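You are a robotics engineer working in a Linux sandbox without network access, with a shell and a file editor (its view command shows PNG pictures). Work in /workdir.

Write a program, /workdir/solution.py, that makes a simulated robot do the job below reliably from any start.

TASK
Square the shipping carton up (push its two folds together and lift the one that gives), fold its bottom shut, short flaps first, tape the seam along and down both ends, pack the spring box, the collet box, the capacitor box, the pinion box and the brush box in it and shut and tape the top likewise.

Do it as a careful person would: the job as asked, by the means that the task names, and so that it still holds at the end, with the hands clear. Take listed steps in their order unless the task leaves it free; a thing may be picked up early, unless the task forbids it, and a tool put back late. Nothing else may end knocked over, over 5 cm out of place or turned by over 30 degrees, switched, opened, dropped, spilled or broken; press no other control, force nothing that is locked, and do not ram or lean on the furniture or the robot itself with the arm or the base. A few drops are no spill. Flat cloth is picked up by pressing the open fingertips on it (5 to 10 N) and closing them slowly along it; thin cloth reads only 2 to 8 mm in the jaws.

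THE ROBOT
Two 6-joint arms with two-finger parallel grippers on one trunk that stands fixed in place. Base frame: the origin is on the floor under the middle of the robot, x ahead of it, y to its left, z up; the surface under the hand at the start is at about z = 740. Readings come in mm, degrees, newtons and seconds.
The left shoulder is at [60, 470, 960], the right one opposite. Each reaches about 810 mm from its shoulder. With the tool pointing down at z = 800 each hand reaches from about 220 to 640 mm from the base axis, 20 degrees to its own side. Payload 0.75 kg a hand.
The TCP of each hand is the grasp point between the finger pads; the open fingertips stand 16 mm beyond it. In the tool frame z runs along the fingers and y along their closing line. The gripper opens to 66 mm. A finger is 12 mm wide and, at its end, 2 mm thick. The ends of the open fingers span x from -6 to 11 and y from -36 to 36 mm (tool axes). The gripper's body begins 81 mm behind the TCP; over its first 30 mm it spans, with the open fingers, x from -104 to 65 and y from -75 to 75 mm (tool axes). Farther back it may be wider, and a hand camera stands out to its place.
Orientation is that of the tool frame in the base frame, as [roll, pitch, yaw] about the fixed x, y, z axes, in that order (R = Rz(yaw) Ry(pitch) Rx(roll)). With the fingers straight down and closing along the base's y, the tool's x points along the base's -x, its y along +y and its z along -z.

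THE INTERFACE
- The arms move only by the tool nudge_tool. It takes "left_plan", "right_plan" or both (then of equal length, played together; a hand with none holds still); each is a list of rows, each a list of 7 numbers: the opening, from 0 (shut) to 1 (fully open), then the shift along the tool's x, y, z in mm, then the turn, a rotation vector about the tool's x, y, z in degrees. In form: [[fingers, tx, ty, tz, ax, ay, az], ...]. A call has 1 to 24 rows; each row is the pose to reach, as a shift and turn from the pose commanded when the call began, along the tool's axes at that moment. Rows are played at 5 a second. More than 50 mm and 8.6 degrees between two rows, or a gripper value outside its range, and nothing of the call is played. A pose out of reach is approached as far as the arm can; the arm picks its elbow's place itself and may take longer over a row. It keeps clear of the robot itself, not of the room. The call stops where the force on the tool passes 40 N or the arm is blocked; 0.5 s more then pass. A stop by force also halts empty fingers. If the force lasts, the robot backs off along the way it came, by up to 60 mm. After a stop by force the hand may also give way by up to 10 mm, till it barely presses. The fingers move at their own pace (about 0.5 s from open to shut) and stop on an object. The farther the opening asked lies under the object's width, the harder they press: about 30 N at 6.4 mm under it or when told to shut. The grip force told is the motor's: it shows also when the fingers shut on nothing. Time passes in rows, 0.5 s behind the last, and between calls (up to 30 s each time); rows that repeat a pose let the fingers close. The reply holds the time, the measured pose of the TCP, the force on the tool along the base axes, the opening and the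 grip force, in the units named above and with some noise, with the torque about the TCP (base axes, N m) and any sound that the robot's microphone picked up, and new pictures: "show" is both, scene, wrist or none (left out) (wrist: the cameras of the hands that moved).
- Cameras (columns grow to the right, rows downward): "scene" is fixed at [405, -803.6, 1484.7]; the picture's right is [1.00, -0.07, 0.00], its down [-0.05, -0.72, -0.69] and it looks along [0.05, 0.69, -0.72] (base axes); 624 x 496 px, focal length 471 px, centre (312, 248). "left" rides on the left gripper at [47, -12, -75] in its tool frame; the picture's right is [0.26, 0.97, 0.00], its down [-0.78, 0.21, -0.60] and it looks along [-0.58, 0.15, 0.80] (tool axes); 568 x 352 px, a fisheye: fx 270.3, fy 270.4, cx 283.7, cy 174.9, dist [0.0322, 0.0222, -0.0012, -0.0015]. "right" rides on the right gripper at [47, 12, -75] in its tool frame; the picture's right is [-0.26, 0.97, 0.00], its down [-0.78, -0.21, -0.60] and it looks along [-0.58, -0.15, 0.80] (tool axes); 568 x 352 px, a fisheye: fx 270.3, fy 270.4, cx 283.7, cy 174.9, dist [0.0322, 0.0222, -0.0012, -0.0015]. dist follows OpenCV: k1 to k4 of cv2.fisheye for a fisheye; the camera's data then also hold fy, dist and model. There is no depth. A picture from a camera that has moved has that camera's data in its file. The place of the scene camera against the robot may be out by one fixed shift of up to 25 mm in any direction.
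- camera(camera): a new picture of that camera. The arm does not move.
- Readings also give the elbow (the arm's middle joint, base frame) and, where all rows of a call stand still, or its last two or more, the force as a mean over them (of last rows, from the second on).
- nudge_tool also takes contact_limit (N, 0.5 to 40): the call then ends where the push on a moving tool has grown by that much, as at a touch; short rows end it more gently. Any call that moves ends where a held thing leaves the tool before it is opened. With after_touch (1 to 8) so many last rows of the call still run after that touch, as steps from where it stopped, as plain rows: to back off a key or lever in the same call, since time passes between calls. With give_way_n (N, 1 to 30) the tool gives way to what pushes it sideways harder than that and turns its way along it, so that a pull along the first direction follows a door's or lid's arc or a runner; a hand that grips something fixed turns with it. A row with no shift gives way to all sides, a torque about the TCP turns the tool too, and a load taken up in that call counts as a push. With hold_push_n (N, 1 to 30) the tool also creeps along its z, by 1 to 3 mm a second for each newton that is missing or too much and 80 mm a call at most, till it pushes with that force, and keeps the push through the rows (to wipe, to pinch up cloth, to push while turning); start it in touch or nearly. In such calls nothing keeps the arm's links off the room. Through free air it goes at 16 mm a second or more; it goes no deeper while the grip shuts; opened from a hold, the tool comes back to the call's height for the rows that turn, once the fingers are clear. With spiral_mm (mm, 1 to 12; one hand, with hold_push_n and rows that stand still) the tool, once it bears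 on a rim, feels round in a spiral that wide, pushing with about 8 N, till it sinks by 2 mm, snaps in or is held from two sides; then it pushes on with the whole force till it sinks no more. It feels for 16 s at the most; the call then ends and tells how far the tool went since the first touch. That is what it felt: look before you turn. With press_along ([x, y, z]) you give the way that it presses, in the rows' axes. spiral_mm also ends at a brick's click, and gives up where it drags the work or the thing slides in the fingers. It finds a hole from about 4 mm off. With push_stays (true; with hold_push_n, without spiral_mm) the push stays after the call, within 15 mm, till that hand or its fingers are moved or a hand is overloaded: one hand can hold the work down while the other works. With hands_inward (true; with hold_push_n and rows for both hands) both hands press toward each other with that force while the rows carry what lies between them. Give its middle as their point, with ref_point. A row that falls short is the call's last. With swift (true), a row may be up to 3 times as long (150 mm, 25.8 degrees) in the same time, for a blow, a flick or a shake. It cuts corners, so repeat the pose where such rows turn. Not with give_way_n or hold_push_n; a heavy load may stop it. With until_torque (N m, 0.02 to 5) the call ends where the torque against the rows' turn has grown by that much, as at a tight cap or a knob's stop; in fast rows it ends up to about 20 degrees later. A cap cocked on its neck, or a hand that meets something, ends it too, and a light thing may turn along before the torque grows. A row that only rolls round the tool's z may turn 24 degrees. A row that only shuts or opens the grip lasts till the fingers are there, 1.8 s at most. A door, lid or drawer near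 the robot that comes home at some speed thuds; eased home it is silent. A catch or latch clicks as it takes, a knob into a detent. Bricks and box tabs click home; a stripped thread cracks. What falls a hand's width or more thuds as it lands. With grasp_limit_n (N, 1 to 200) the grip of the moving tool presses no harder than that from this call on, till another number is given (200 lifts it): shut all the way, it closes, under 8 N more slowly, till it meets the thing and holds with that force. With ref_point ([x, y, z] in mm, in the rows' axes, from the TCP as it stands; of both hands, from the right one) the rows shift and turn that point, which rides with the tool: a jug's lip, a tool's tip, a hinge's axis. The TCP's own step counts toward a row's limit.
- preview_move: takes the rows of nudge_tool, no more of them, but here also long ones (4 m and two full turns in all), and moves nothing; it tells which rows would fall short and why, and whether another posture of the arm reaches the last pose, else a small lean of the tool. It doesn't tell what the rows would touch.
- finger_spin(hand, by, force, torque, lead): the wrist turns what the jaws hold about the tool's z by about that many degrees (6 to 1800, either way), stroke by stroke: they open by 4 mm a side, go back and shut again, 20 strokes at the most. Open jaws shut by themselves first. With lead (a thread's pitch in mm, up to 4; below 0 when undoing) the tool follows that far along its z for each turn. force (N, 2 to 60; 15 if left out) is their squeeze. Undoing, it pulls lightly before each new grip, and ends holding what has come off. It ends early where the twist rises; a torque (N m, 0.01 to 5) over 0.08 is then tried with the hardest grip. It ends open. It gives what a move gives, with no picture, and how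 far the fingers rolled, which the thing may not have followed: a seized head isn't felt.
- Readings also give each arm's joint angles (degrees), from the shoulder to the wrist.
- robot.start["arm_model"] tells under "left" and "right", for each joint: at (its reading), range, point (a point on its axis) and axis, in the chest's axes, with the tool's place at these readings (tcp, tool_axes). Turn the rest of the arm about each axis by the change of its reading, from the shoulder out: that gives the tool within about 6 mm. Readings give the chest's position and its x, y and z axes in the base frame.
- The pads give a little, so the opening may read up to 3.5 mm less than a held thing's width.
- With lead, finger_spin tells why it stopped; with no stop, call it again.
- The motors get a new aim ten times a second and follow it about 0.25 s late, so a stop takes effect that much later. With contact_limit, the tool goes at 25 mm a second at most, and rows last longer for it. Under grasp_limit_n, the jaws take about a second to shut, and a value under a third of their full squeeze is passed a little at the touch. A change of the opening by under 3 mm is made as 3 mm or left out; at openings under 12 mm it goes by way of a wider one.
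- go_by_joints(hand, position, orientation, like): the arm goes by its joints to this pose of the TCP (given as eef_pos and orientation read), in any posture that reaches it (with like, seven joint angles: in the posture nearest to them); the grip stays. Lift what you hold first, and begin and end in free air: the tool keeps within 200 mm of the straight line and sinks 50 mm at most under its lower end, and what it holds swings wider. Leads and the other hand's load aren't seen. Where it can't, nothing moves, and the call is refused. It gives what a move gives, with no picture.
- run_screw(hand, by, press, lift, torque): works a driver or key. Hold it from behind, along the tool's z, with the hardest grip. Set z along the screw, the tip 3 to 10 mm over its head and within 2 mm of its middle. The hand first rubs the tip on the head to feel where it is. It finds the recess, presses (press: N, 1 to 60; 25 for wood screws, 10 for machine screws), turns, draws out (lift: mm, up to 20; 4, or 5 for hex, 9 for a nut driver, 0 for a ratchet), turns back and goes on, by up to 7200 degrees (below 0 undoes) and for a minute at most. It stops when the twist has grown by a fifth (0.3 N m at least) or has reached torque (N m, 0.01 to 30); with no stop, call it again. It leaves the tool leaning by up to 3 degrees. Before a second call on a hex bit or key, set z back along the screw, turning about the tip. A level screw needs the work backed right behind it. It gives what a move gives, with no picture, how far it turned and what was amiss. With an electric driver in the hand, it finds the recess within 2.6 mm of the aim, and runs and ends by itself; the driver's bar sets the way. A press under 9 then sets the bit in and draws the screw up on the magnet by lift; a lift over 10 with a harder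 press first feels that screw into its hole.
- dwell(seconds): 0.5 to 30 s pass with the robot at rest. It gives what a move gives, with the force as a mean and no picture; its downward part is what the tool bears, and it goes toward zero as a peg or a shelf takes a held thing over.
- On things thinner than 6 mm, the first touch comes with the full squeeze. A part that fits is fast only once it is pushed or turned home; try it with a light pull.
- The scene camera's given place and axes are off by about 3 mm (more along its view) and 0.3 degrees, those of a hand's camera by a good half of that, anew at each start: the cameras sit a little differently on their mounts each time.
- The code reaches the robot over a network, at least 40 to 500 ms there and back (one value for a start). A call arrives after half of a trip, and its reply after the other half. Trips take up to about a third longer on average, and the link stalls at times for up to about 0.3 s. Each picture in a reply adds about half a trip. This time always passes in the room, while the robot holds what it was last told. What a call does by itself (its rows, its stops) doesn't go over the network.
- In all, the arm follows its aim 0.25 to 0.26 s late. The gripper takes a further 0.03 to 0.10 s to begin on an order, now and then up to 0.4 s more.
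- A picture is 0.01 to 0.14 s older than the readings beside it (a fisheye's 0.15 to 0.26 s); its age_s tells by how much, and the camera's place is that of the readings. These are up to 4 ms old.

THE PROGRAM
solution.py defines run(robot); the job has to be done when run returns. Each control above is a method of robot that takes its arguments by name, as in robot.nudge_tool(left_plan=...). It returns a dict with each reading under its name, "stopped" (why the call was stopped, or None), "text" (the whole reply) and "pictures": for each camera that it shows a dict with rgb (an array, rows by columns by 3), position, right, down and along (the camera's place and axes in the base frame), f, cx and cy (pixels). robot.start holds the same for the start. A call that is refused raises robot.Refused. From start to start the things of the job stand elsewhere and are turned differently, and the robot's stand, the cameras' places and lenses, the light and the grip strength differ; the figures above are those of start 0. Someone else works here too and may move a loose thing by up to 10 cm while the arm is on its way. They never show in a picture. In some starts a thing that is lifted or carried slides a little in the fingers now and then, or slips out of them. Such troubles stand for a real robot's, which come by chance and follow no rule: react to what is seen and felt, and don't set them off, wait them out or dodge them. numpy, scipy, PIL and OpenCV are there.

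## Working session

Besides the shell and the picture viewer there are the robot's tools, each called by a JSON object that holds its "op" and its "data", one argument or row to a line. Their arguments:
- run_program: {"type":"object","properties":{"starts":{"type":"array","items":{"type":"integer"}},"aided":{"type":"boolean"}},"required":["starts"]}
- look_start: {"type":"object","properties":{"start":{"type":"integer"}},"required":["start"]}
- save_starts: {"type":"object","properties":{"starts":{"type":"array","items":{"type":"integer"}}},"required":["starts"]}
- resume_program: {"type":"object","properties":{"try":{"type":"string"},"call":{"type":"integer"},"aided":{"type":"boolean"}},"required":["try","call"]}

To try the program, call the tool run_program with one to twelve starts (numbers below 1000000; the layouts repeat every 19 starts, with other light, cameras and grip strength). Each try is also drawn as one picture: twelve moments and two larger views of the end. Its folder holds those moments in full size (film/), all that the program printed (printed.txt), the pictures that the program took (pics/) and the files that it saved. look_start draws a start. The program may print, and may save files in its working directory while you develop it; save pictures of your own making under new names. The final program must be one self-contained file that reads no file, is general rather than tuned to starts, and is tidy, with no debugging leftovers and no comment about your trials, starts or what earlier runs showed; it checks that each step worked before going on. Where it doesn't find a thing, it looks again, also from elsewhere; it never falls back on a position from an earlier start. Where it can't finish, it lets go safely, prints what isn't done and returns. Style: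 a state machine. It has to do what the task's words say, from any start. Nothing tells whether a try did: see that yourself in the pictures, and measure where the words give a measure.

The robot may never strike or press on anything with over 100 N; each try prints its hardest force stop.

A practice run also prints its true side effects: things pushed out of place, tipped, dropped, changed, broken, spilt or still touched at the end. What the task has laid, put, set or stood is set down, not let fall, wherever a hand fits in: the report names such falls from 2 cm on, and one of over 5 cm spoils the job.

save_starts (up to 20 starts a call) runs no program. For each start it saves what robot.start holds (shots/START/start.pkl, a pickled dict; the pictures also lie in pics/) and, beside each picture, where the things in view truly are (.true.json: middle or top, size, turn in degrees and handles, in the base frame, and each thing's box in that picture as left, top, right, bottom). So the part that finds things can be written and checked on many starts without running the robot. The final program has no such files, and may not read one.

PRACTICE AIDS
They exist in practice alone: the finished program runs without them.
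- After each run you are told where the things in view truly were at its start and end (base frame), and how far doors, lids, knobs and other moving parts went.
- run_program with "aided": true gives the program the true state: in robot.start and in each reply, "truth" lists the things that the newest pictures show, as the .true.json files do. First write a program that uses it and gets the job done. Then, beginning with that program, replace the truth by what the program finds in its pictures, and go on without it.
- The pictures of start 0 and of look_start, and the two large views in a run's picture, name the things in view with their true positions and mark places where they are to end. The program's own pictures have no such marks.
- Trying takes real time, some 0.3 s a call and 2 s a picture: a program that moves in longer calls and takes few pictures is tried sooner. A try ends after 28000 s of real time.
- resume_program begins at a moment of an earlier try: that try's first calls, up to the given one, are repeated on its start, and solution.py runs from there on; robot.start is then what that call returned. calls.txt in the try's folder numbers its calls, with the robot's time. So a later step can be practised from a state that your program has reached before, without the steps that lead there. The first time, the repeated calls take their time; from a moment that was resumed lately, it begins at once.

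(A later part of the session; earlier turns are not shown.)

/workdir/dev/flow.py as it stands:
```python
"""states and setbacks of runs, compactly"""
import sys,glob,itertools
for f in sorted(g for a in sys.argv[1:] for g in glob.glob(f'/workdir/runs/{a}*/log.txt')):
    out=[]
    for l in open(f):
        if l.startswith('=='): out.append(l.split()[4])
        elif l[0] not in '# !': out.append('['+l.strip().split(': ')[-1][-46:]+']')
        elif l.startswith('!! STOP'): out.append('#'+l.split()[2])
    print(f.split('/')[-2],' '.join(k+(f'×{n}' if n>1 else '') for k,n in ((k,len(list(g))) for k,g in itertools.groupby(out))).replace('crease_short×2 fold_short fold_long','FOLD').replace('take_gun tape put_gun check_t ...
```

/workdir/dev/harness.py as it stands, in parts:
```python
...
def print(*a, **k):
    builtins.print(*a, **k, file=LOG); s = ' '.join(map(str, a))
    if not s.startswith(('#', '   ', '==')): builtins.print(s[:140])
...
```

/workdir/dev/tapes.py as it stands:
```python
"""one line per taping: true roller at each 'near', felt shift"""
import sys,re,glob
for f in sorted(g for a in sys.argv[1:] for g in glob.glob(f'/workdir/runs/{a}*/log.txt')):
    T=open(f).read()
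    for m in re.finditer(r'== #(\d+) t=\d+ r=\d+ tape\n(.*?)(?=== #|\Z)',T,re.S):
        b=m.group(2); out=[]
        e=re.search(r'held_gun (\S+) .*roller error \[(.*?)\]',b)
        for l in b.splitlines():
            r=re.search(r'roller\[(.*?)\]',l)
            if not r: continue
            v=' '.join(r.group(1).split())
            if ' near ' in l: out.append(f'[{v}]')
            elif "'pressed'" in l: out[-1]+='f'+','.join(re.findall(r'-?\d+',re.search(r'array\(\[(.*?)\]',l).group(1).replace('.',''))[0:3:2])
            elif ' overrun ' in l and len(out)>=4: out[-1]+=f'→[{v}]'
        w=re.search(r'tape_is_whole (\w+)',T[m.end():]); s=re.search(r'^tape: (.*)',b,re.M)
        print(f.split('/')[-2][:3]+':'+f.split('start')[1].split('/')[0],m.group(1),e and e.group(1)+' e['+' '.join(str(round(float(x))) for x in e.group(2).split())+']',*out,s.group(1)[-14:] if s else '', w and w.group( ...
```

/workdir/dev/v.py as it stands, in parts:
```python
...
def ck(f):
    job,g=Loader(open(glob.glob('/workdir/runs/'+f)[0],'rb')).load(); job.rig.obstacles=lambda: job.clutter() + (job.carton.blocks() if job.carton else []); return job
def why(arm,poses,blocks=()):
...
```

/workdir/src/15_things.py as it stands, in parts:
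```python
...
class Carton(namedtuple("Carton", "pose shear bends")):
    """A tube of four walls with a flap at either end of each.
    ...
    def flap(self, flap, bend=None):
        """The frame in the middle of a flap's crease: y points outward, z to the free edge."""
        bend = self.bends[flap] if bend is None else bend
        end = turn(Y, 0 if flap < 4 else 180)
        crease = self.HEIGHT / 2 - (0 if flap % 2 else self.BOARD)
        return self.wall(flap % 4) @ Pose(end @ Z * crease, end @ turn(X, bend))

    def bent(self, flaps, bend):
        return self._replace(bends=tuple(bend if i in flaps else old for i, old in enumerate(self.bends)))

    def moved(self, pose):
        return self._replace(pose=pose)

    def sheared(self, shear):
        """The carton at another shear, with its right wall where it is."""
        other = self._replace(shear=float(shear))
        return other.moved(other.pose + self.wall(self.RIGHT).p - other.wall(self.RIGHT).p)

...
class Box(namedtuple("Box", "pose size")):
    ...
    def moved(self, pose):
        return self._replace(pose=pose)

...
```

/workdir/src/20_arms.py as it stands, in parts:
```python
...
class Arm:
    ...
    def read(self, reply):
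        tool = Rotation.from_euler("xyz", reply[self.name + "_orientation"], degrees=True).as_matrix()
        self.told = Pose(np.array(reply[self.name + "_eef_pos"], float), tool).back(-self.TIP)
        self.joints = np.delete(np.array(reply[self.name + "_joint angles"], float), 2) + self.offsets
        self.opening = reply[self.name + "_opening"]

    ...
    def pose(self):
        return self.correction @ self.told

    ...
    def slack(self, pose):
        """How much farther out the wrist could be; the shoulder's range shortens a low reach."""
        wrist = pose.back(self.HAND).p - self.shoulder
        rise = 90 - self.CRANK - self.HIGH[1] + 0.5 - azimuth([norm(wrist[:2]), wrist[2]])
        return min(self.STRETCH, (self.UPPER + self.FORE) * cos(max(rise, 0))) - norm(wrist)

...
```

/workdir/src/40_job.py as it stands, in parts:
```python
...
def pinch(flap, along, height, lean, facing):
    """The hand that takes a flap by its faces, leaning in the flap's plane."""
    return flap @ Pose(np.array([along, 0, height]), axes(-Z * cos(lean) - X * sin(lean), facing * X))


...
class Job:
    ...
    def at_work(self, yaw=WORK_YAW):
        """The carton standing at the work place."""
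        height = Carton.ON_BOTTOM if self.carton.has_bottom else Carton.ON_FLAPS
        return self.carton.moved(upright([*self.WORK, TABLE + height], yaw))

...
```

```bash
cd /workdir && sed -n 470,935p src/40_job.py
```

```text
        folds = {arm: carton.corner(side, side) for arm, side in self.sides.items()}
        folds[left][2] = TABLE + (openings[left] + 4) * sin(30)
        starts = {arm: nail(arm, folds[arm] + 12 * side * along) for arm, side in self.sides.items()}
        for arm, start in starts.items():
            rig.begin(arm, {0: [start + 70 * Z, start]}, openings[arm] / 66)
        self.confirm(left, right)
        self.expect(*[carton.sheared(shear).settled() for shear in (62, 45, 30, 16)])
        rig.move({arm: start + 20 * Z for arm, start in starts.items()})
        rig.settle(rig.arms)
        rig.move(squeeze(starts, 0, 8), step=8)
        self.note(("down", round(span())))
        level, shut = right.pose.p[2] - starts[right].p[2], span() - 24
        touches = {arm: arm.pose - 12 * side * along for arm, side in self.sides.items()}
        for force in (6, 9):
            rig.move(squeeze(touches, force, 4), step=6)
            touches = {arm: arm.pose for arm in rig.arms}
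            self.note(("touch", round(span() - shut)))
        hinge = touches[left].p + (Carton.LENGTH + 3) * along
        hinge += front * (front @ (touches[right].p - hinge)) + (TABLE + Carton.BOARD + level - hinge[2]) * Z

        def cage(angle, force, lean=30, opening=24, weight=0):
            fold = hinge + Carton.WIDTH * (along * cos(angle) + Z * sin(angle))
            place = fold + (Carton.BOARD - opening / 2 * sin(lean)) * Z - 0.3 * opening * along
            return Goal(leaning(place, along, lean, front), opening / 66, -force * along - weight * Z)

        def stop(force):
            return Goal(touches[left], push=0.8 * force * along - 6 * Z)

        if span() < shut - 30:
            raise Setback("the fingertips do not bear on both folds")
        hardest, low = 15 + 2 * again, max(raised, 11)
        rig.move({left: [stop(12), stop(hardest)], right: [cage(low, force, 30, openings[right]) for force in (12, hardest)]}, step=6)
        self.note(("pushed", round(span() - shut)))
        rig.move({left: [stop(14), stop(9), stop(5)], right: [cage(20, 14, 30, 16), cage(30, 9, 30, 20), cage(45, 4, 35)]}, step=8)
        self.note(("45", round(span() - shut)))
        if span() > shut - 44:
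            rig.move({left: stop(6), right: [cage(20, 6), cage(5, 4)]}, step=10)
            raise Setback("the folds do not give")
        rig.move({left: stop(3), right: [cage(angle, 3, lean, weight=2) for angle, lean in ((62, 40), (78, 45), (95, 45))]}, step=10)
        self.note("95")
        rig.wait(10)
        free = cage(74, 0, 45).pose + 5 * Z
        rig.move({left: stop(1), right: [cage(85, 0, 45), free, free + 85 * along]}, step=10)
        self.note("let go")
        rig.move({left: [touches[left] - 15 * along + 5 * Z, touches[left] - 25 * along + 90 * Z], right: free + 90 * along + 50 * Z}, step=20)
        self.done()

    def place(self):
        """Brings the carton to the work place, standing."""
        del self.tries["reach"]
        if self.carton.lying or min(self.carton.bends[1:4:2]) < 35:
            self.carry(self.at_work(self.WORK_YAW - 8 * (self.carton.shear < 75)))
        else:
            self.shove(self.at_work())

    def carry(self, target):
        """Moves the carton by a flap to where the target stands; by a flap that leans, or with a load, it stays on the table."""
        rig, arm, carton, lying = self.rig, self.right, self.carton, self.carton.lying
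        flaps = [Carton.LEFT] if lying else [Carton.RIGHT, Carton.LEFT] + [Carton.FAR, Carton.NEAR] * carton.has_bottom
        ways = {}
        for flap, dip, lean, along, facing in itertools.product([flap for flap in flaps if carton.bends[flap] < 35], (25, 35, 45) if lying else (0,),
                                                                (0, -20, 20, -40), (-55,) if lying else (0, -45, 45), (1, -1)):
            hold = pinch(carton.flap(flap), along, 35, lean, facing).turned(carton.flap(flap).R[:, 0], -dip) - 0.3 * dip * Z
            goal = pinch(target.flap(flap), along, 35, lean, facing)
            height = goal.p[2] + (65 if lying else 20 * (abs(carton.bends[flap]) < 25 and not self.packed))
            ways[flap, dip, lean, along, facing] = [hold.back(80), hold, hold + (height - hold.p[2]) * Z,
                                                    goal + (height - goal.p[2]) * Z, goal, goal.back(75)]
        self.park(self.left)
        choice = rig.begin(arm, ways, 1.0)
        self.confirm(arm)
        self.expect(target)
        self.note(choice)
        _, hold, raised, above, goal, after = ways[choice]
        rig.move({arm: hold}, step=15)
        self.note("around")
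        rig.move({arm: Goal(hold + 2.2 * choice[1] * Z, 0.0)}, step=18)
        rig.jaws({arm: 0.0}, 2)
        self.note("pinched")
        self.feel_flap(arm)
        rig.move({arm: [raised, above, goal.toward(above, 0.2)]}, step=18, sweep=5)
        self.note("carried")
        rig.move({arm: Goal(goal, push=-3 * Z)}, step=5)
        rig.jaws({arm: 0.5})
        rig.move({arm: after}, step=20)
        self.done()

    def square_up(self):
        """Shears the standing carton by its long flaps far past square, so that it springs back to square."""
        rig, carton = self.rig, self.carton
        flaps = {self.left: Carton.RIGHT, self.right: Carton.LEFT}
        leans = {self.left: (50, 56), self.right: (0, -8)}
        along = Carton.LENGTH / 2 - np.clip(32 / np.tan(np.radians(min(carton.shear, 80))), 52, 78)
        square = self.at_work().bent(range(4), 0.0)._replace(shear=88.0)
        lifted = square.moved(square.pose + 15 * Z)

        def hand(arm, stage, lean, facing):
            return pinch(stage.flap(flaps[arm]), along, 45, lean, facing)

        def goals(stages, force=0.0):
            apart = [unit(hand(self.right, stage, 0, 1).p - hand(self.left, stage, 0, 1).p) for stage in stages]
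            return {arm: [Goal(hand(arm, stage, *choice), push=-force * self.sides[arm] * way) for stage, way in zip(stages, apart)]
                    for arm, choice in choices.items()}

        stages = [carton, carton.moved(carton.pose + 12 * Z)] + [lifted.sheared(shear) for shear in (max(carton.shear, 60), 90, 115, 139)]
        self.park(self.right)
        choices = {arm: rig.begin(arm, {c: [hand(arm, carton, *c) + 70 * Z] + [hand(arm, stage, *c) for stage in stages]
                                        for c in itertools.product(leans[arm], (1, -1))}, 0.55, enough=-4) for arm in flaps}
        self.note(list(choices.values()))
        self.confirm(*flaps)
        self.expect(square)
        rig.move(goals(stages[:1]), step=15)
        rig.settle(rig.arms)
        rig.jaws({arm: 0.0 for arm in flaps}, 5)
        self.note("pinched")
        self.feel_flap(*flaps)
        rig.move(goals(stages[1:4], 2), step=10)
        self.note("90")
        rig.move(goals(stages[4:], 5), step=10)
        self.note("138")
        rig.wait(14)
        self.note("held")
        rig.move(goals([lifted.sheared(112), lifted, square]), step=12)
        self.note("down")
        rig.jaws({arm: 0.5 for arm in flaps})
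        rig.move({arm: arm.target.back(35) + 50 * Z for arm in flaps}, step=15)
        self.done()

    def crease_short(self):
        """Bends a short flap inward by pinching it and rolling the hand about its crease."""
        rig, arm, carton = self.rig, self.right, self.carton
        flap = Carton.NEAR if carton.bends[Carton.NEAR] < 18 else Carton.FAR

        def hand(bend, along, lean, facing):
            return pinch(carton.flap(flap, bend), along, 40, lean, facing)

        start = carton.bends[flap]
        choices = itertools.product((0, -12, 12, -24, 24), (0, -8, 8, -16, 16), (1, -1))
        self.park(self.left)
        choice = rig.begin(arm, {c: [hand(start, *c).back(80), hand(start, *c), hand(55, *c)] for c in choices}, 0.7,
                           avoid=[carton.blocks()[4 + long] for long in (Carton.LEFT, Carton.RIGHT)])
        self.note(choice)
        self.confirm(arm)
        self.expect(carton.bent([flap], 30.0))
        rig.move({arm: hand(start, *choice)}, step=20)
        rig.jaws({arm: 0.0}, 5)
        self.feel_flap(arm)
        rig.move({arm: [Goal(hand(bend, *choice), push=-10 * Z) for bend in np.linspace(start, 55, 5)]}, sweep=4)
        self.note("rolled")
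        rig.wait(8)
        rig.move({arm: [hand(55, *choice), hand(31, *choice)]}, sweep=4)
        rig.jaws({arm: 0.35}, 3)
        rig.move({arm: [hand(31, *choice).back(60), hand(31, *choice).back(60) + 50 * Z]}, step=20)
        self.done()

    def fold_short(self):
        """Pushes both short flaps deep into the carton, so that they spring back to level; any higher, they jam the long ones."""
        rig, carton = self.rig, self.carton
        flaps = {self.left: Carton.NEAR, self.right: Carton.FAR}
        leans = {50: 42, 80: 45, 95: 48, 110: 48, 125: 42, 137: 33, 146: 24}

        def finger(arm, bend, radius, force):
            """The hand leans so far that its body stays beyond the ends of the long flaps."""
            flap, lean = carton.flap(flaps[arm], bend), np.interp(bend, list(leans), list(leans.values()))
            return Goal(leaning(flap.at([0, 8, radius]), carton.wall(flaps[arm]).R[:, 1], lean), 0.0, -force * flap.R[:, 1])

        for arm in flaps:
            rig.begin(arm, {0: [finger(arm, -5, 110, 0).pose, finger(arm, 146, 52, 0).pose]}, 0.0)
        self.confirm(*flaps)
        self.expect(carton.bent(flaps.values(), 87.0))
        rig.move({arm: finger(arm, 10, 56, 0) for arm in flaps})
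        rig.settle(rig.arms, 3)
        rig.move({arm: [finger(arm, bend, 52, bend / 14) for bend in leans] for arm in flaps}, step=8, sweep=4)
        self.note("deep")
        rig.wait(17)
        rig.move({arm: [finger(arm, *step) for step in ((128, 52, 3), (100, 50, 0), (60, 52, 0), (0, 130, 0))] for arm in flaps}, step=14)
        self.done()

    def long_finger(self, arm, bend, radius, force, slant, face=1):
        """A shut hand that pushes at the outer (face 1) or inner (-1) face of the long flap on its side."""
        carton, side = self.carton, -self.sides[arm]
        flap = carton.flap(Carton.LEFT if side > 0 else Carton.RIGHT, bend)
        along, across, _ = carton.pose.R.T
        lengthwise, outward = slant
        tool = -unit(Z + along * np.tan(np.radians(lengthwise)) + side * across * np.tan(np.radians(outward)))
        place, normal = flap.at([0, 4 * face, radius]), face * flap.R[:, 1]
        if face > 0 > bend:
            place, normal = flap.at([0, 4, Carton.FLAP]) - (Carton.FLAP - radius) * Z, side * across
        return Goal(Pose(place - 25 * along, axes(tool, -side * along)), 0.0, -force * normal)

    SLANTS = {("left", 1): [(-42, 38), (-48, 40), (-53, 42)], ("right", 1): [(15, 32), (25, 35), (35, 35)],
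              ("left", -1): [(-38, 0), (-45, 0), (-52, 0)], ("right", -1): [(30, 5), (20, 5)]}

    def push_long(self, face, final):
        """Pushes both long flaps to a bend, from which they spring back. A flap that is shut already is held down first."""
        rig, carton = self.rig, self.carton
        starts = {self.left: carton.bends[Carton.LEFT], self.right: carton.bends[Carton.RIGHT]}
        holding = [arm for arm in starts if starts[arm] > 40 and face > 0]

        def beside(arm, slant):
            touch = self.long_finger(arm, starts[arm], 58, 1, slant, face)
            return touch.pose - 20 * touch.push

        def pushing(arm, bend):
            if arm in holding:
                return self.long_finger(arm, 90, 62, 16, slants[arm])
            gone = max(face * (bend - starts[arm]), 0)
            return self.long_finger(arm, starts[arm] + face * gone, 59 + 3 * face, np.interp(gone, [0, 20, 70, 90], [2, 5, 6, 9]), slants[arm], face)

        slants = {arm: rig.begin(arm, {slant: [beside(arm, slant) + 75 * Z, beside(arm, slant), self.long_finger(arm, final, 58, 0, slant, face).pose]
                                       for slant in self.SLANTS[arm.name, face]}, 0.0, enough=10) for arm in starts}
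        self.note(list(slants.values()))
        self.confirm(*starts)
        self.expect(carton.bent([Carton.LEFT, Carton.RIGHT], 0.59 * final))
        rig.move({arm: beside(arm, slants[arm]) for arm in starts})
        rig.settle(rig.arms, 3)
        for arm in holding:
            rig.move({arm: [self.long_finger(arm, 70, 60, 4, slants[arm]), pushing(arm, 90)]}, step=8)
        bends = np.arange(final, face * min(face * start for start in starts.values()), -14 * face)[::-1]
        rig.insist([{arm: pushing(arm, bend) for arm in starts} for bend in bends], 6 if face > 0 else 0)
        rig.wait(12)
        rig.move({arm: [self.long_finger(arm, face * bend, radius, 0, slants[arm], face) for bend, radius in ((62, 55), (33, 58), (10, 125))]
                  for arm in starts}, step=12)
        self.done()

    def splay(self):
        """Spreads the long flaps so that a hand fits in."""
        self.push_long(-1, -95.0)

    def fold_long(self):
        """Pushes the long flaps down; they spring back to a gable."""
        self.push_long(1, 90.0)

    def shove(self, target):
        """Slides the shut carton over the table, caged at two opposite corners between open fingers."""
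        rig, carton = self.rig, self.carton

        def hand(arm, stage, choice, away=0.0):
            side, (lean, facing) = self.sides[arm], choice
            outward = side * stage.pose.R @ heading(-45)
            place = stage.corner(side, -side) + (away - 23) * outward + 12 * Z
            return Goal(leaning(place, outward, lean, facing * Z), 1.0, -2.5 * outward * (away == 0))

        stages = [(carton, 22), (carton, 0), (target, 0), (target, 25)]
        choices = list(itertools.product((40, 32, 25, 48), (-1, 1)))
        chosen = {arm: rig.begin(arm, {c: [hand(arm, carton, c, 22).pose + 70 * Z] + [hand(arm, s, c, away).pose for s, away in stages]
                                       for c in choices}, 1.0, self.clutter(), enough=15) for arm in rig.arms}
        self.note(list(chosen.values()))
        self.confirm(*rig.arms)
        self.expect(target)
        for stage, away in stages:
            rig.move({arm: hand(arm, stage, chosen[arm], away) for arm in rig.arms}, step=8, sweep=3)
            self.note(away)
        rig.move({arm: arm.target + 80 * Z for arm in rig.arms})
        self.done()

    def swing(self):
        """Turns the carton so that both hands reach its ends."""
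        self.shove(self.at_turning())

    def turn_over(self):
        """Squeezes the carton's ends between both hands and lays it on its side, the open flaps toward the robot."""
        rig, carton, pivot = self.rig, self.carton, np.array([0, -25.0, 2])
        lying = carton.pose @ Pose(np.zeros(3), turn(X, -90))
        lying = lying + (TABLE + Carton.WIDTH / 2 + Carton.BOARD - lying.p[2]) * Z + 20 * carton.pose.R[:, 1]
        start, end = carton.pose.at(pivot), lying.at(pivot)
        stages = [(start, 0), (start + 45 * Z, 0), (start + 45 * Z, 45), (end + 30 * Z, 90), (end + 2 * Z, 90)]

        def hand(arm, stage, choice, away=0.0):
            """Fingertips grip a wall only while they stand nearly square to it."""
            (place, roll), (dip, swing, facing) = stage, choice
            outward = self.sides[arm] * carton.pose.R[:, 0]
            pose = leaning(place + (Carton.LENGTH / 2 + Carton.BOARD + 1 + away) * outward, turn(Z, -swing) @ outward, 90 - dip)
            return pose.rolled(facing + self.sides[arm] * roll)

        def way(arm, choice):
            touch = hand(arm, stages[0], choice, 22)
            return [touch + 100 * Z, touch] + [hand(arm, stage, choice) for stage in stages]

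        def goals(stages, force, away=0.0):
            return {arm: [Goal(hand(arm, stage, chosen[arm], away), push=-force * side * carton.pose.R[:, 0]) for stage in stages]
                    for arm, side in self.sides.items()}

        choices = [(*slant, facing) for slant in ((8, 0), (8, 8), (13, 0), (13, 8)) for facing in range(-180, 180, 45)]
        chosen = {arm: rig.begin(arm, {c: way(arm, c) for c in choices}, 0.0, self.clutter(), enough=15) for arm in rig.arms}
        self.note(list(chosen.values()))
        self.confirm(*rig.arms)
        self.expect(Carton(lying @ Pose(np.zeros(3), turn(X, 180)), 180 - carton.shear, (0.0,) * 4 + (90.0,) * 4))
        rig.move(goals(stages[:1], 0, 22))
        rig.settle(rig.arms)
        rig.move(goals(stages[:1], 0), step=6)
        rig.move(goals(stages[:1], 11), step=6)
        self.note("squeezed")
        for stage in stages[1:]:
            rig.move(goals([stage], 11), step=10, sweep=5)
            self.note(stage[1:])
        rig.move(goals(stages[-1:], 0, 25), step=6)
        rig.move({arm: arm.target + 120 * Z for arm in rig.arms})
        self.done()

    # ---- the tape

    def hold_gun(self, hold):
        """Notes how the hand lies in the gun's frame, or that it has let go."""
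        arm, self.gun_hold = self.right, hold
        if hold is None:
            arm.load, arm.contact, arm.cargo = None, np.zeros(3), np.zeros((0, 4))
        else:
            arm.load, arm.contact = (Gun.WEIGHT, hold.local([20, 0, 0])), hold.local(Gun.ROLLER)
            arm.cargo = np.column_stack([hold.local(Gun.BALLS[:, :3]), Gun.BALLS[:, 3]])

    def take_gun(self):
        """Takes the tape gun by its handle; it tips in the jaws till the handle rests against the hand."""
        rig, arm, known = self.rig, self.right, self.gun
        hand = known.pose @ Gun.grip(72)
        rig.begin(arm, {0: [hand.back(100), hand, hand + 190 * Z]}, 1.0)
        gun, share = self.eyes.refine(self.eyes.views("right", "scene"), "gun", known, self.clutter(but="gun"), (20, 14, 10, 7, 5, 3))
        self.gun = None
        if share < self.eyes.FAINT - 0.1 * (1 + self.tries["lost", "gun"]) or astray(gun, known, 20, 10):
            self.tries["lost", "gun"] += 1
            self.gun_home = self.gun_home if astray(known, self.gun_home, 35, 20) else None
            raise Setback("the tape gun is not where it was")
        hand = gun.pose @ Gun.grip(72)
        rig.move({arm: hand.back(50)})
        rig.settle([arm])
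        rig.move({arm: hand}, step=12)
        rig.settle([arm])
        rig.jaws({arm: 0.0}, 8, grasp_limit_n=max(22 - 3 * self.tries["take_gun"], 12))
        self.note("gripped")
        if not 16 < arm.opening < 28:
            raise Setback("the fingers have missed the tape gun's handle")
        self.hold_gun(Gun.grip(34))
        rig.move({arm: hand + 190 * Z}, step=10)
        rig.jaws({arm: 0.0}, grasp_limit_n=200)

    def roller(self, place, lean, push=NO_PUSH):
        """The goal that brings the gun's roller to a place in the lid's frame."""
        lid = self.carton.lid
        attitude = lid.R @ axes(-Y, X * sin(lean) - Z * cos(lean))
        gun = Pose(lid.at(place + self.seam_shift) - attitude @ Gun.ROLLER, attitude)
        return Goal(gun @ self.gun_hold, 0.0, lid.R @ push)

    def land(self, place, normal, lean, force):
        """Sets the roller on a face with a force, and notes where the face is felt."""
        rig, arm = self.rig, self.right
        rig.move({arm: self.roller(place + 20 * normal, lean)}, step=12)
        rig.settle([arm])
        rig.move({arm: self.roller(place + 3 * normal, lean)}, step=5)
        self.note("near")
        for _ in range(4):
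            rig.move({arm: self.roller(place, lean, -force * normal)}, step=5)
            short = (arm.pose.at(arm.contact) - arm.target.at(arm.contact)) @ self.carton.lid.R @ normal
            self.seam_shift += short * normal
            self.note(("land", round(short)))
            if abs(self.seam_shift @ normal) > 36:
                raise Setback("the roller does not meet the carton")
            if abs(short) < 2.5:
                return

    def stroke(self, start, end, normal, lean, overrun=0):
        """Rolls tape on between two places on a face; where the tape is not heard to run, it tries beside that."""
        rig, arm = self.rig, self.right
        places = np.linspace(start, end, int(norm(np.subtract(end, start)) / 40) + 2) + Gun.ROLLER_RADIUS * normal
        onward, done, middle = unit(places[1] - places[0]), 0, self.seam_shift[1]
        self.seam_shift[0] = 0
        for aside, force in ((0, 7), (0, 9), (14, 8), (-14, 8)):
            self.seam_shift[1], done = middle + aside, max(done - 1, 0)
            self.land(places[done], normal, lean, force)
            self.note(("pressed", self.seam_shift.round()))
            for place in places[done + 1:]:
                rips = rig.rips
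                rig.move({arm: self.roller(place, lean, onward - force * normal)}, step=5)
                self.note("rolled")
                if rig.rips == rips:
                    break
                done += 1
            else:
                place = place + overrun * onward
                rig.move({arm: self.roller(place, lean, onward - force * normal)}, step=5)
                self.note("overrun")
            rig.move({arm: self.roller(place + 20 * normal, lean)}, step=8)
            if done == len(places) - 1:
                return
        raise Setback("the tape does not take")

    def hold_lid(self, way, force):
        """Presses the long flaps flat with the left hand."""
        self.rig.move({self.left: way[:-1] + [Goal(way[-1], push=-force * Z)]}, step=9)
        self.note("held")
        if abs(self.left.pose.p[2] - way[-1].p[2] - 5) > 15:
            raise Setback("the flaps do not lie flat under the hand")

    def tape(self):
        """Rolls one strip up the far end, along the seam and down the near end, while the left hand holds the flaps."""
        rig, left, right, lid = self.rig, self.left, self.right, self.carton.lid
        end, self.seam_shift = Carton.LENGTH / 2 + Carton.BOARD, np.zeros(3)
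        way = [self.roller(*goal) for goal in (([end + 40, 0, 75], 8), ([end + 30, 0, -55], 8), ([0, 0, 12], 12),
                                               ([-end, 0, 12], 12), ([-end - 30, 0, -55], 55))]
        rig.begin(right, {0: [goal.pose for goal in way]})
        self.peer(left, (400, 100, 1080), right.pose.at(right.contact / 2))
        hold, share = self.eyes.held_gun(self.eyes.views("scene", "left"), self.gun_hold, self.carton.blocks())
        if share >= self.eyes.FAINT - 0.1:
            self.hold_gun(hold)
        if self.gun_hold.angle_to(Gun.grip(34)) > 16:
            self.put_gun()
            raise Setback("the tape gun has not tipped against the hand")
        press = leaning(lid.at([-65, 0, 0]), lid.R @ heading(150), 45)
        rig.begin(left, {0: [press + 95 * Z, press]}, 1.0)
        self.confirm(left)
        self.expect(self.carton.bent(range(4), 90.0))
        self.fresh_tape = True
        rig.move({left: press + 60 * Z}, step=12)
        rig.settle([left])
        self.hold_lid([Goal(press + 35 * Z, push=-7 * Z), press], 20)
        shut, share = self.eyes.refine(self.eyes.views("scene"), "carton", self.guesses[0], self.covers())
        if share >= self.eyes.FAINT:
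            self.carton = self.carton.moved(shut.pose)
            self.expect(shut)
        self.stroke([end, 0, -49], [end, 0, -18], X, 8, overrun=24)
        rig.move({right: self.roller([end + 25, 0, 32], 10)}, step=12)
        self.stroke([end - 20, 0, 0], [5, 0, 0], Z, 12)
        aside = leaning(self.carton.lid.at([-10, 56, 0]), lid.R @ heading(135), 45)
        self.hold_lid([press + 25 * Z, Goal(aside + 25 * Z, 0.0), aside], 20)
        self.stroke([20, 0, 0], [18 - end, 0, 0], Z, 12, overrun=20)
        rig.move({right: self.roller([-end - 38, 0, 32], 55)}, step=12, sweep=4)
        self.stroke([-end, -2, -18], [-end, -2, -38], -X, 55, overrun=5)
        self.seam_shift = np.zeros(3)
        rig.move({right: [self.roller([-end - 50, 0, 25], 50), self.roller([-end - 90, 0, 70], 30)]}, step=12)
        self.note("cut")
        rig.move({left: aside + 100 * Z})
        self.done()

    def put_gun(self):
        """Lays the tape gun down where it was found."""
        rig, arm = self.rig, self.right
        down = self.gun_home.pose @ Gun.grip(72)
        self.park(self.left)
        rig.begin(arm, {0: [down + 190 * Z, down]})
        rig.move({arm: down + 3 * Z}, step=8)
        self.note("down")
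        self.hold_gun(None)
        self.gun = self.gun_home
        rig.move({arm: down}, step=5)
        rig.jaws({arm: 0.8})
        rig.move({arm: down.back(110)}, step=15)
        gun, share = self.eyes.locate(self.eyes.views("right", "scene"), "gun", self.gun_home, self.clutter(but="gun"), 56)
        self.gun = gun if share >= self.eyes.FAINT else None

    def check_tape(self):
        """Looks whether the tape runs all along the seam and down both ends."""
        shut = self.carton.bent(range(4), 90.0)
        self.peer(self.left, shut.lid.at([-300, 90, 200]), shut.lid.at([-80, 0, 0]))
        self.peer(self.right, shut.lid.at([225, -160, 165]), shut.lid.at([95, 0, 0]))
        self.fresh_tape = False
        if not self.eyes.tape_is_whole(self.eyes.views("scene", "left", "right"), shut, 50 if self.tries["check_tape"] < 3 else 30):
            self.expect()
            raise Setback("the tape is not whole")
        self.carton, self.taped = shut, self.taped + 1
        self.tries.clear()

    def note(self, what):
        pass


def run(robot):
    Job(robot).run()
```

```bash
cd /workdir && cat > /tmp/a.py <<'E'
exec(open('/workdir/dev/v.py').read())
for f in ('103_start29/ck_*square_up*','103_start37/ck_*square_up*','103_start28/ck_*square_up*'):
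    fs=sorted(glob.glob('/workdir/runs/'+f)); self=ck(fs[0][len('/workdir/runs/'):])
    carton=self.carton
    print(fs[0], carton.pose.p, carton.yaw, carton.shear, np.round(carton.bends))
    flaps = {self.left: Carton.RIGHT, self.right: Carton.LEFT}
    along = Carton.LENGTH / 2 - np.clip(32 / np.tan(np.radians(min(carton.shear, 80))), 52, 78)
    square = self.at_work().bent(range(4), 0.0)._replace(shear=88.0)
    lifted = square.moved(square.pose + 15 * Z)
    def hand(arm, stage, lean, facing):
        return pinch(stage.flap(flaps[arm]), along, 45, lean, facing)
    stages = [carton, carton.moved(carton.pose + 12 * Z)] + [lifted.sheared(shear) for shear in (max(carton.shear, 60), 90, 115, 139)]
    for arm,leans in ((self.left,(50,56)),(self.right,(8,0,-8,-16))):
        for c in itertools.product(leans,(1,-1)):
            poses=[hand(arm, carton, *c) + 70 * Z] + [hand(arm, stage, *c) for stage in stages]
            print(arm.name,c,why(arm,poses), [round(arm.slack(p)) for p in poses])
E
python /tmp/a.py
```

```text
/workdir/runs/103_start29/ck_0105_square_up.pkl [ 451.  -157.3  864. ] -53.70683790416504 68.41813870864993 [-2. -5.  2. -3.  0.  0.  0.  0.]
left (50, 1) ease 19 slack 28 room 153 margin 24 lo [ 69.  31.  49. -30.  29.  25.] hi [ 72.  45.  72. -22.  44.  41.] [54, 77, 74, 28, 28, 28, 28]
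left (50, -1) ease 19 slack 28 room 130 margin 15 lo [  69.   31.   49.  -30.   29. -155.] hi [  72.   45.   72.  -22.   44. -139.] [54, 77, 74, 28, 28, 28, 28]
left (56, 1) ease 11 slack 44 room 143 margin 27 lo [ 70.  29.  58. -45.  21.  34.] hi [ 73.  42.  78. -30.  35.  52.] [73, 94, 91, 44, 44, 44, 44]
left (56, -1) ease 11 slack 44 room 115 margin 23 lo [  70.   29.   58.  -45.   21. -146.] hi [  73.   42.   78.  -30.   35. -128.] [73, 94, 91, 44, 44, 44, 44]
right (8, 1) ease -11 slack -63 room 292 margin 19 lo [  26.   34.   26.    8.   93. -107.] hi [ 42.  50.  53.   8. 104. -92.] [-63, -37, -41, -32, -27, -3, 35]
right (8, -1) ease -11 slack -63 room 298 margin 19 lo [26. 34. 26.  8. 93. 73.] hi [ 42.  50.  53.   8. 104.  88.] [-63, -37, -41, -32, -27, -3, 35]
right (0, 1) ease -10 slack -61 room 293 margin 18 lo [  29.   34.   27.   -1.   93. -106.] hi [ 46.  50.  53.  -0. 102. -89.] [-61, -34, -38, -24, -22, -1, 35]
right (0, -1) ease -10 slack -61 room 291 margin 18 lo [29. 34. 27. -1. 93. 74.] hi [ 46.  50.  53.   0. 102.  91.] [-61, -34, -38, -24, -22, -1, 35]
right (-8, 1) ease -9 slack -57 room 279 margin 18 lo [  32.   35.   27.   -9.   93. -105.] hi [ 49.  50.  53.  -8. 104. -86.] [-57, -31, -35, -16, -17, 1, 34]
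right (-8, -1) ease -9 slack -57 room 279 margin 18 lo [32. 35. 27. -9. 93. 75.] hi [ 49.  50.  53.  -8. 104.  94.] [-57, -31, -35, -16, -17, 1, 34]
right (-16, 1) ease -8 slack -54 room 260 margin 17 lo [  35.   35.   26.  -18.   94. -103.] hi [ 52.  51.  53. -16. 102. -83.] [-54, -28, -31, -9, -12, 3, 34]
right (-16, -1) ease -8 slack -54 room 266 margin 17 lo [ 35.  35.  26. -18.  94.  77.] hi [ 52.  51.  53. -16. 102.  97.] [-54, -28, -31, -9, -12, 3, 34]
/workdir/runs/103_start37/ck_0122_square_up.pkl [ 443.3 -157.4  864. ] -44.26239770902075 72.69623913277424 [ 0. -7. -1.  1.  0.  0.  0.  0.]
left (50, 1) ease 20 slack 29 room 145 margin 23 lo [ 72.  38.  50. -36.  38.  40.] hi [ 73.  44.  62. -29.  48.  49.] [31, 53, 50, 29, 29, 29, 29]
left (50, -1) ease 20 slack 29 room 123 margin 23 lo [  72.   38.   50.  -36.   38. -140.] hi [  73.   44.   62.  -29.   48. -131.] [31, 53, 50, 29, 29, 29, 29]
left (56, 1) ease 21 slack 45 room 134 margin 26 lo [ 73.  35.  58. -50.  31.  50.] hi [ 73.  42.  68. -39.  40.  63.] [49, 68, 66, 45, 45, 45, 45]
left (56, -1) ease 21 slack 45 room 107 margin 26 lo [  73.   35.   58.  -50.   31. -130.] hi [  73.   42.   68.  -39.   40. -117.] [49, 68, 66, 45, 45, 45, 45]
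right (8, 1) ease -17 slack -81 room 291 margin 19 lo [  27.   34.   27.    6.   93. -106.] hi [ 42.  50.  53.   8. 102. -92.] [-81, -55, -59, -32, -27, -4, 35]
right (8, -1) ease -17 slack -81 room 297 margin 19 lo [27. 34. 27.  6. 93. 74.] hi [ 42.  50.  53.   8. 102.  88.] [-81, -55, -59, -32, -27, -4, 35]
right (0, 1) ease -15 slack -75 room 293 margin 19 lo [  30.   34.   27.   -2.   93. -105.] hi [ 46.  50.  53.  -0. 103. -89.] [-75, -49, -53, -25, -22, -1, 35]
right (0, -1) ease -15 slack -75 room 291 margin 19 lo [30. 34. 27. -2. 93. 75.] hi [ 46.  50.  53.   0. 103.  91.] [-75, -49, -53, -25, -22, -1, 35]
right (-8, 1) ease -13 slack -69 room 279 margin 18 lo [  33.   34.   26.  -11.   94. -104.] hi [ 49.  50.  53.  -8. 104. -86.] [-69, -42, -46, -18, -17, 1, 34]
right (-8, -1) ease -13 slack -69 room 279 margin 18 lo [ 33.  34.  26. -11.  94.  76.] hi [ 49.  50.  53.  -8. 104.  94.] [-69, -42, -46, -18, -17, 1, 34]
right (-16, 1) ease -10 slack -61 room 260 margin 18 lo [  36.   35.   26.  -19.   94. -104.] hi [ 52.  51.  53. -16. 103. -84.] [-61, -35, -39, -10, -11, 3, 34]
right (-16, -1) ease -10 slack -61 room 266 margin 18 lo [ 36.  35.  26. -19.  94.  76.] hi [ 52.  51.  53. -16. 103.  96.] [-61, -35, -39, -10, -11, 3, 34]Traceback (most recent call last):
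  File "/tmp/a.py", line 3, in <module>
    fs=sorted(glob.glob('/workdir/runs/'+f)); self=ck(fs[0][len('/workdir/runs/'):])
                                                      ~~^^^
IndexError: list index out of range
```

```bash
cd /workdir && cat src/10_geometry.py | sed -n 1,132p | grep -v '^$' | head -120; grep -h -B1 -A1 "can't take" runs/103_start*/log.txt | cut -c1-260 | head -30
```

```text
"""Squares a flat shipping carton, closes and tapes its bottom, packs five boxes and closes and tapes its top.
Lengths are in mm, angles in degrees, forces in N; places are in the base frame unless a name says otherwise.
"""
import itertools
from collections import Counter, namedtuple
from contextlib import suppress
import cv2
import numpy as np
from scipy import ndimage, optimize
from scipy.spatial.transform import Rotation
X, Y, Z = np.eye(3)
NO_PUSH = np.zeros(3)
TABLE = 740.0
class Setback(Exception):
    """A step did not work out."""
class Blocked(Setback):
    """The robot stopped a move."""
class Unreachable(Setback):
    """An arm cannot take a pose."""
# ---------------------------------------------------------------- geometry
def sin(angle):
    return np.sin(np.radians(angle))
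def cos(angle):
    return np.cos(np.radians(angle))
def wrap(angle, period=360.0):
    return (angle + period / 2) % period - period / 2
def norm(v):
    return float(np.linalg.norm(v))
def unit(v):
    return np.asarray(v, float) / norm(v)
def heading(angle):
    return np.array([cos(angle), sin(angle), 0.0])
def azimuth(v):
    return float(np.degrees(np.arctan2(v[1], v[0])))
def turn(axis, angle):
    """The matrix of a turn about a unit axis."""
    x, y, z = axis
    k = np.array([[0, -z, y], [z, 0, -x], [-y, x, 0]])
    return np.eye(3) + sin(angle) * k + (1 - cos(angle)) * k @ k
def from_vector(v):
    return Rotation.from_rotvec(v, degrees=True).as_matrix()
def to_vector(matrix):
    return Rotation.from_matrix(matrix).as_rotvec(degrees=True)
def axes(z, x):
    """The frame with this z axis whose x axis comes nearest to x."""
    z = unit(z)
    x = unit(x - z * (z @ x))
    return np.column_stack([x, np.cross(z, x), z])
class Pose(namedtuple("Pose", "p R")):
    """A place and three axes. The place of a hand is the point between its fingertips."""
    def __add__(self, shift):
        return Pose(self.p + shift, self.R)
    def __sub__(self, shift):
        return Pose(self.p - shift, self.R)
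    def __matmul__(self, other):
        return Pose(self.at(other.p), self.R @ other.R)
    def at(self, local):
        return self.p + np.asarray(local, float) @ self.R.T
    def local(self, points):
        return (np.asarray(points, float) - self.p) @ self.R
    def inverse(self):
        return Pose(-self.p @ self.R, self.R.T)
    def back(self, distance):
        return self - distance * self.R[:, 2]
    def turned(self, axis, angle, about=None):
        about = self.p if about is None else about
        spin = turn(axis, angle)
        return Pose(about + spin @ (self.p - about), spin @ self.R)
    def rolled(self, angle):
        return self.turned(self.R[:, 2], angle)
    def toward(self, other, share):
        return Pose(self.p + share * (other.p - self.p), self.R @ from_vector(share * to_vector(self.R.T @ other.R)))
    def angle_to(self, other):
        return norm(to_vector(self.R.T @ other.R))
Block = namedtuple("Block", "pose half")
def gap(block, points):
    """How far points lie outside a block."""
    outside = np.abs(block.pose.local(points)) - block.half
    return np.linalg.norm(np.maximum(outside, 0), axis=-1) + np.minimum(outside.max(-1), 0)
def upright(place, yaw):
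    return Pose(np.asarray(place, float), turn(Z, yaw))
#143 down l[2 0 5]o2 r[0 1 5]o2 C[ 449 -154  866] y-45 t3 w87 b-2/2/-6/3
!! 144 left hand out of reach, approached as far as the arm can: row 1 (row 1: the arm can't take that pose from this posture; short by 0.0 mm and 4.0 degrees)
   carton 0.94 d[1 2 0] y-0 w1 b0/3/1/-3  C[ 451 -142  864] y-47 t0 w87 b-1/1/-2/1 
```

```bash
cd /workdir && python dev/tapes.py 103_ | cut -c1-230; python dev/flow.py 103_start34 | cut -c1-600
```

```text
103:1 264 0.85 e[1 -3 6] [133 8 -48]f-21,0 [98 3 17]f0,-1 [28 1 13]f0,-2 [-126 -1 -17]f7,-2→[-126 7 -50]  True
103:1 755 0.86 e[1 -2 6] [128 7 -52]f-21,0 [95 8 18]f0,-2 [23 9 17]f0,-2 [-125 7 -13]f12,-2→[-125 12 -49]  True
103:19 283 0.56 e[2 -1 4] [131 7 -49]f-20,0 [97 4 15]f0,-2 [24 4 13]f0,-2 [-126 2 -15]f11,-2→[-126 0 -50]  True
103:19 800 0.64 e[-2 0 -1] [129 -1 -55]f-20,0 [126 -4 -55]f-22,0 [127 8 -58]f-23,0 [126 -12 -56]f-21,0  does not take False
103:19 914 0.61 e[0 1 -2] [128 -2 -53]f-21,0 [93 -2 13]f0,-0 [24 2 17]f0,-0 [-125 -1 -14]f10,-0→[-124 0 -48]  True
103:25 283 0.61 e[4 3 4] [127 1 -46]f-16,0 [92 -3 18]f0,-3 [20 -2 12]f0,-3 [-131 -2 -21]f19,-3→[-127 -2 -58]  True
103:25 799 0.75 e[3 4 -3] [130 -4 -50]f-20,0 [127 -7 -51]f-21,0 [127 12 -53]f-22,0 [127 -10 -52]f-20,0  does not take False
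103:25 911 0.68 e[4 3 4] [127 3 -49]f-18,0 [95 4 19]f0,-3 [19 3 15]f0,-3 [-132 0 -22]f21,-3→[-125 1 -60]  True
103:28 219 0.70 e[0 -1 -2] [133 -1 -48]f-22,0 [100 -3 14]f0,0 [28 -5 14]f0,0 [-128 -7 -22]f5,0→[-126 -6 -52]  True
103:28 739 0.67 e[2 -2 5] [130 1 -51]f-20,0 [92 5 18]f0,-2 [21 3 16]f0,-1 [-125 2 -16]f11,-1→[-126 4 -54]  True
103:31 331 0.64 e[5 -1 -5] [133 -2 -45]f-21,0 [101 -3 18]f0,-4 [27 -5 11]f0,-4 [-127 -10 -17]f11,-4→[-126 -9 -53]  True
103:31 830 0.76 e[2 0 17] ainst the hand True
103:31 863 0.68 e[9 0 -10] [127 -14 -42]f-16,0 [128 -14 -43]f-17,0 [126 -4 -46]f-18,0 [93 4 24]f0,-5→[2 -3 12] [17 3 16]f0,-5→[-124 -5 3] [-130 2 -19]f16,-5→[-126 1 -53]  True
103:33 253 0.66 e[4 -3 2] [129 -1 -46]f-21,0 [93 -3 17]f0,-3 [24 -2 15]f0,-3 [-128 0 -20]f16,-3→[-127 -2 -59]  True
103:33 770 0.72 e[2 0 -2] [133 -2 -49]f-22,0 [93 3 14]f0,-1 [17 6 15]f0,-1 [-126 3 -20]f17,-1→[-124 2 -56]  True
103:34 248 0.71 e[4 -4 1] [130 1 -46]f-20,0 [98 0 18]f0,-4 [31 -1 11]f0,-3 [-125 1 -14]f8,-3→[-125 10 -49]  True
103:34 829 0.73 e[5 0 -1] [129 0 -47]f-21,0 [100 3 21]f0,-5 [25 -1 15]f0,-5 [-126 1 -16]f10,-5→[-124 3 -52]  True
103:4 262 0.70 e[2 0 4] [129 6 -46]f-19,0 [94 2 16]f0,-1 [23 0 14]f0,-1 [-125 -4 -22]f15,-1→[-126 -10 -60]  True
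103:4 756 0.70 e[1 0 1] [129 2 -51]f-20,0 [92 3 16]f0,-1 [18 1 12]f0,-1 [-125 -4 -19]f15,-1→[-126 -5 -57]  True
103_start34 survey seek clear slide open_up place square_up FOLD place TAPE swing turn_over place splay pack×8 #599 [ol; the commanded pose is now the measured one] seek pack×2 FOLD place fold_long place fold_long TAPE [The carton is packed, shut and taped.] [end r=1506 cpu=90]
```

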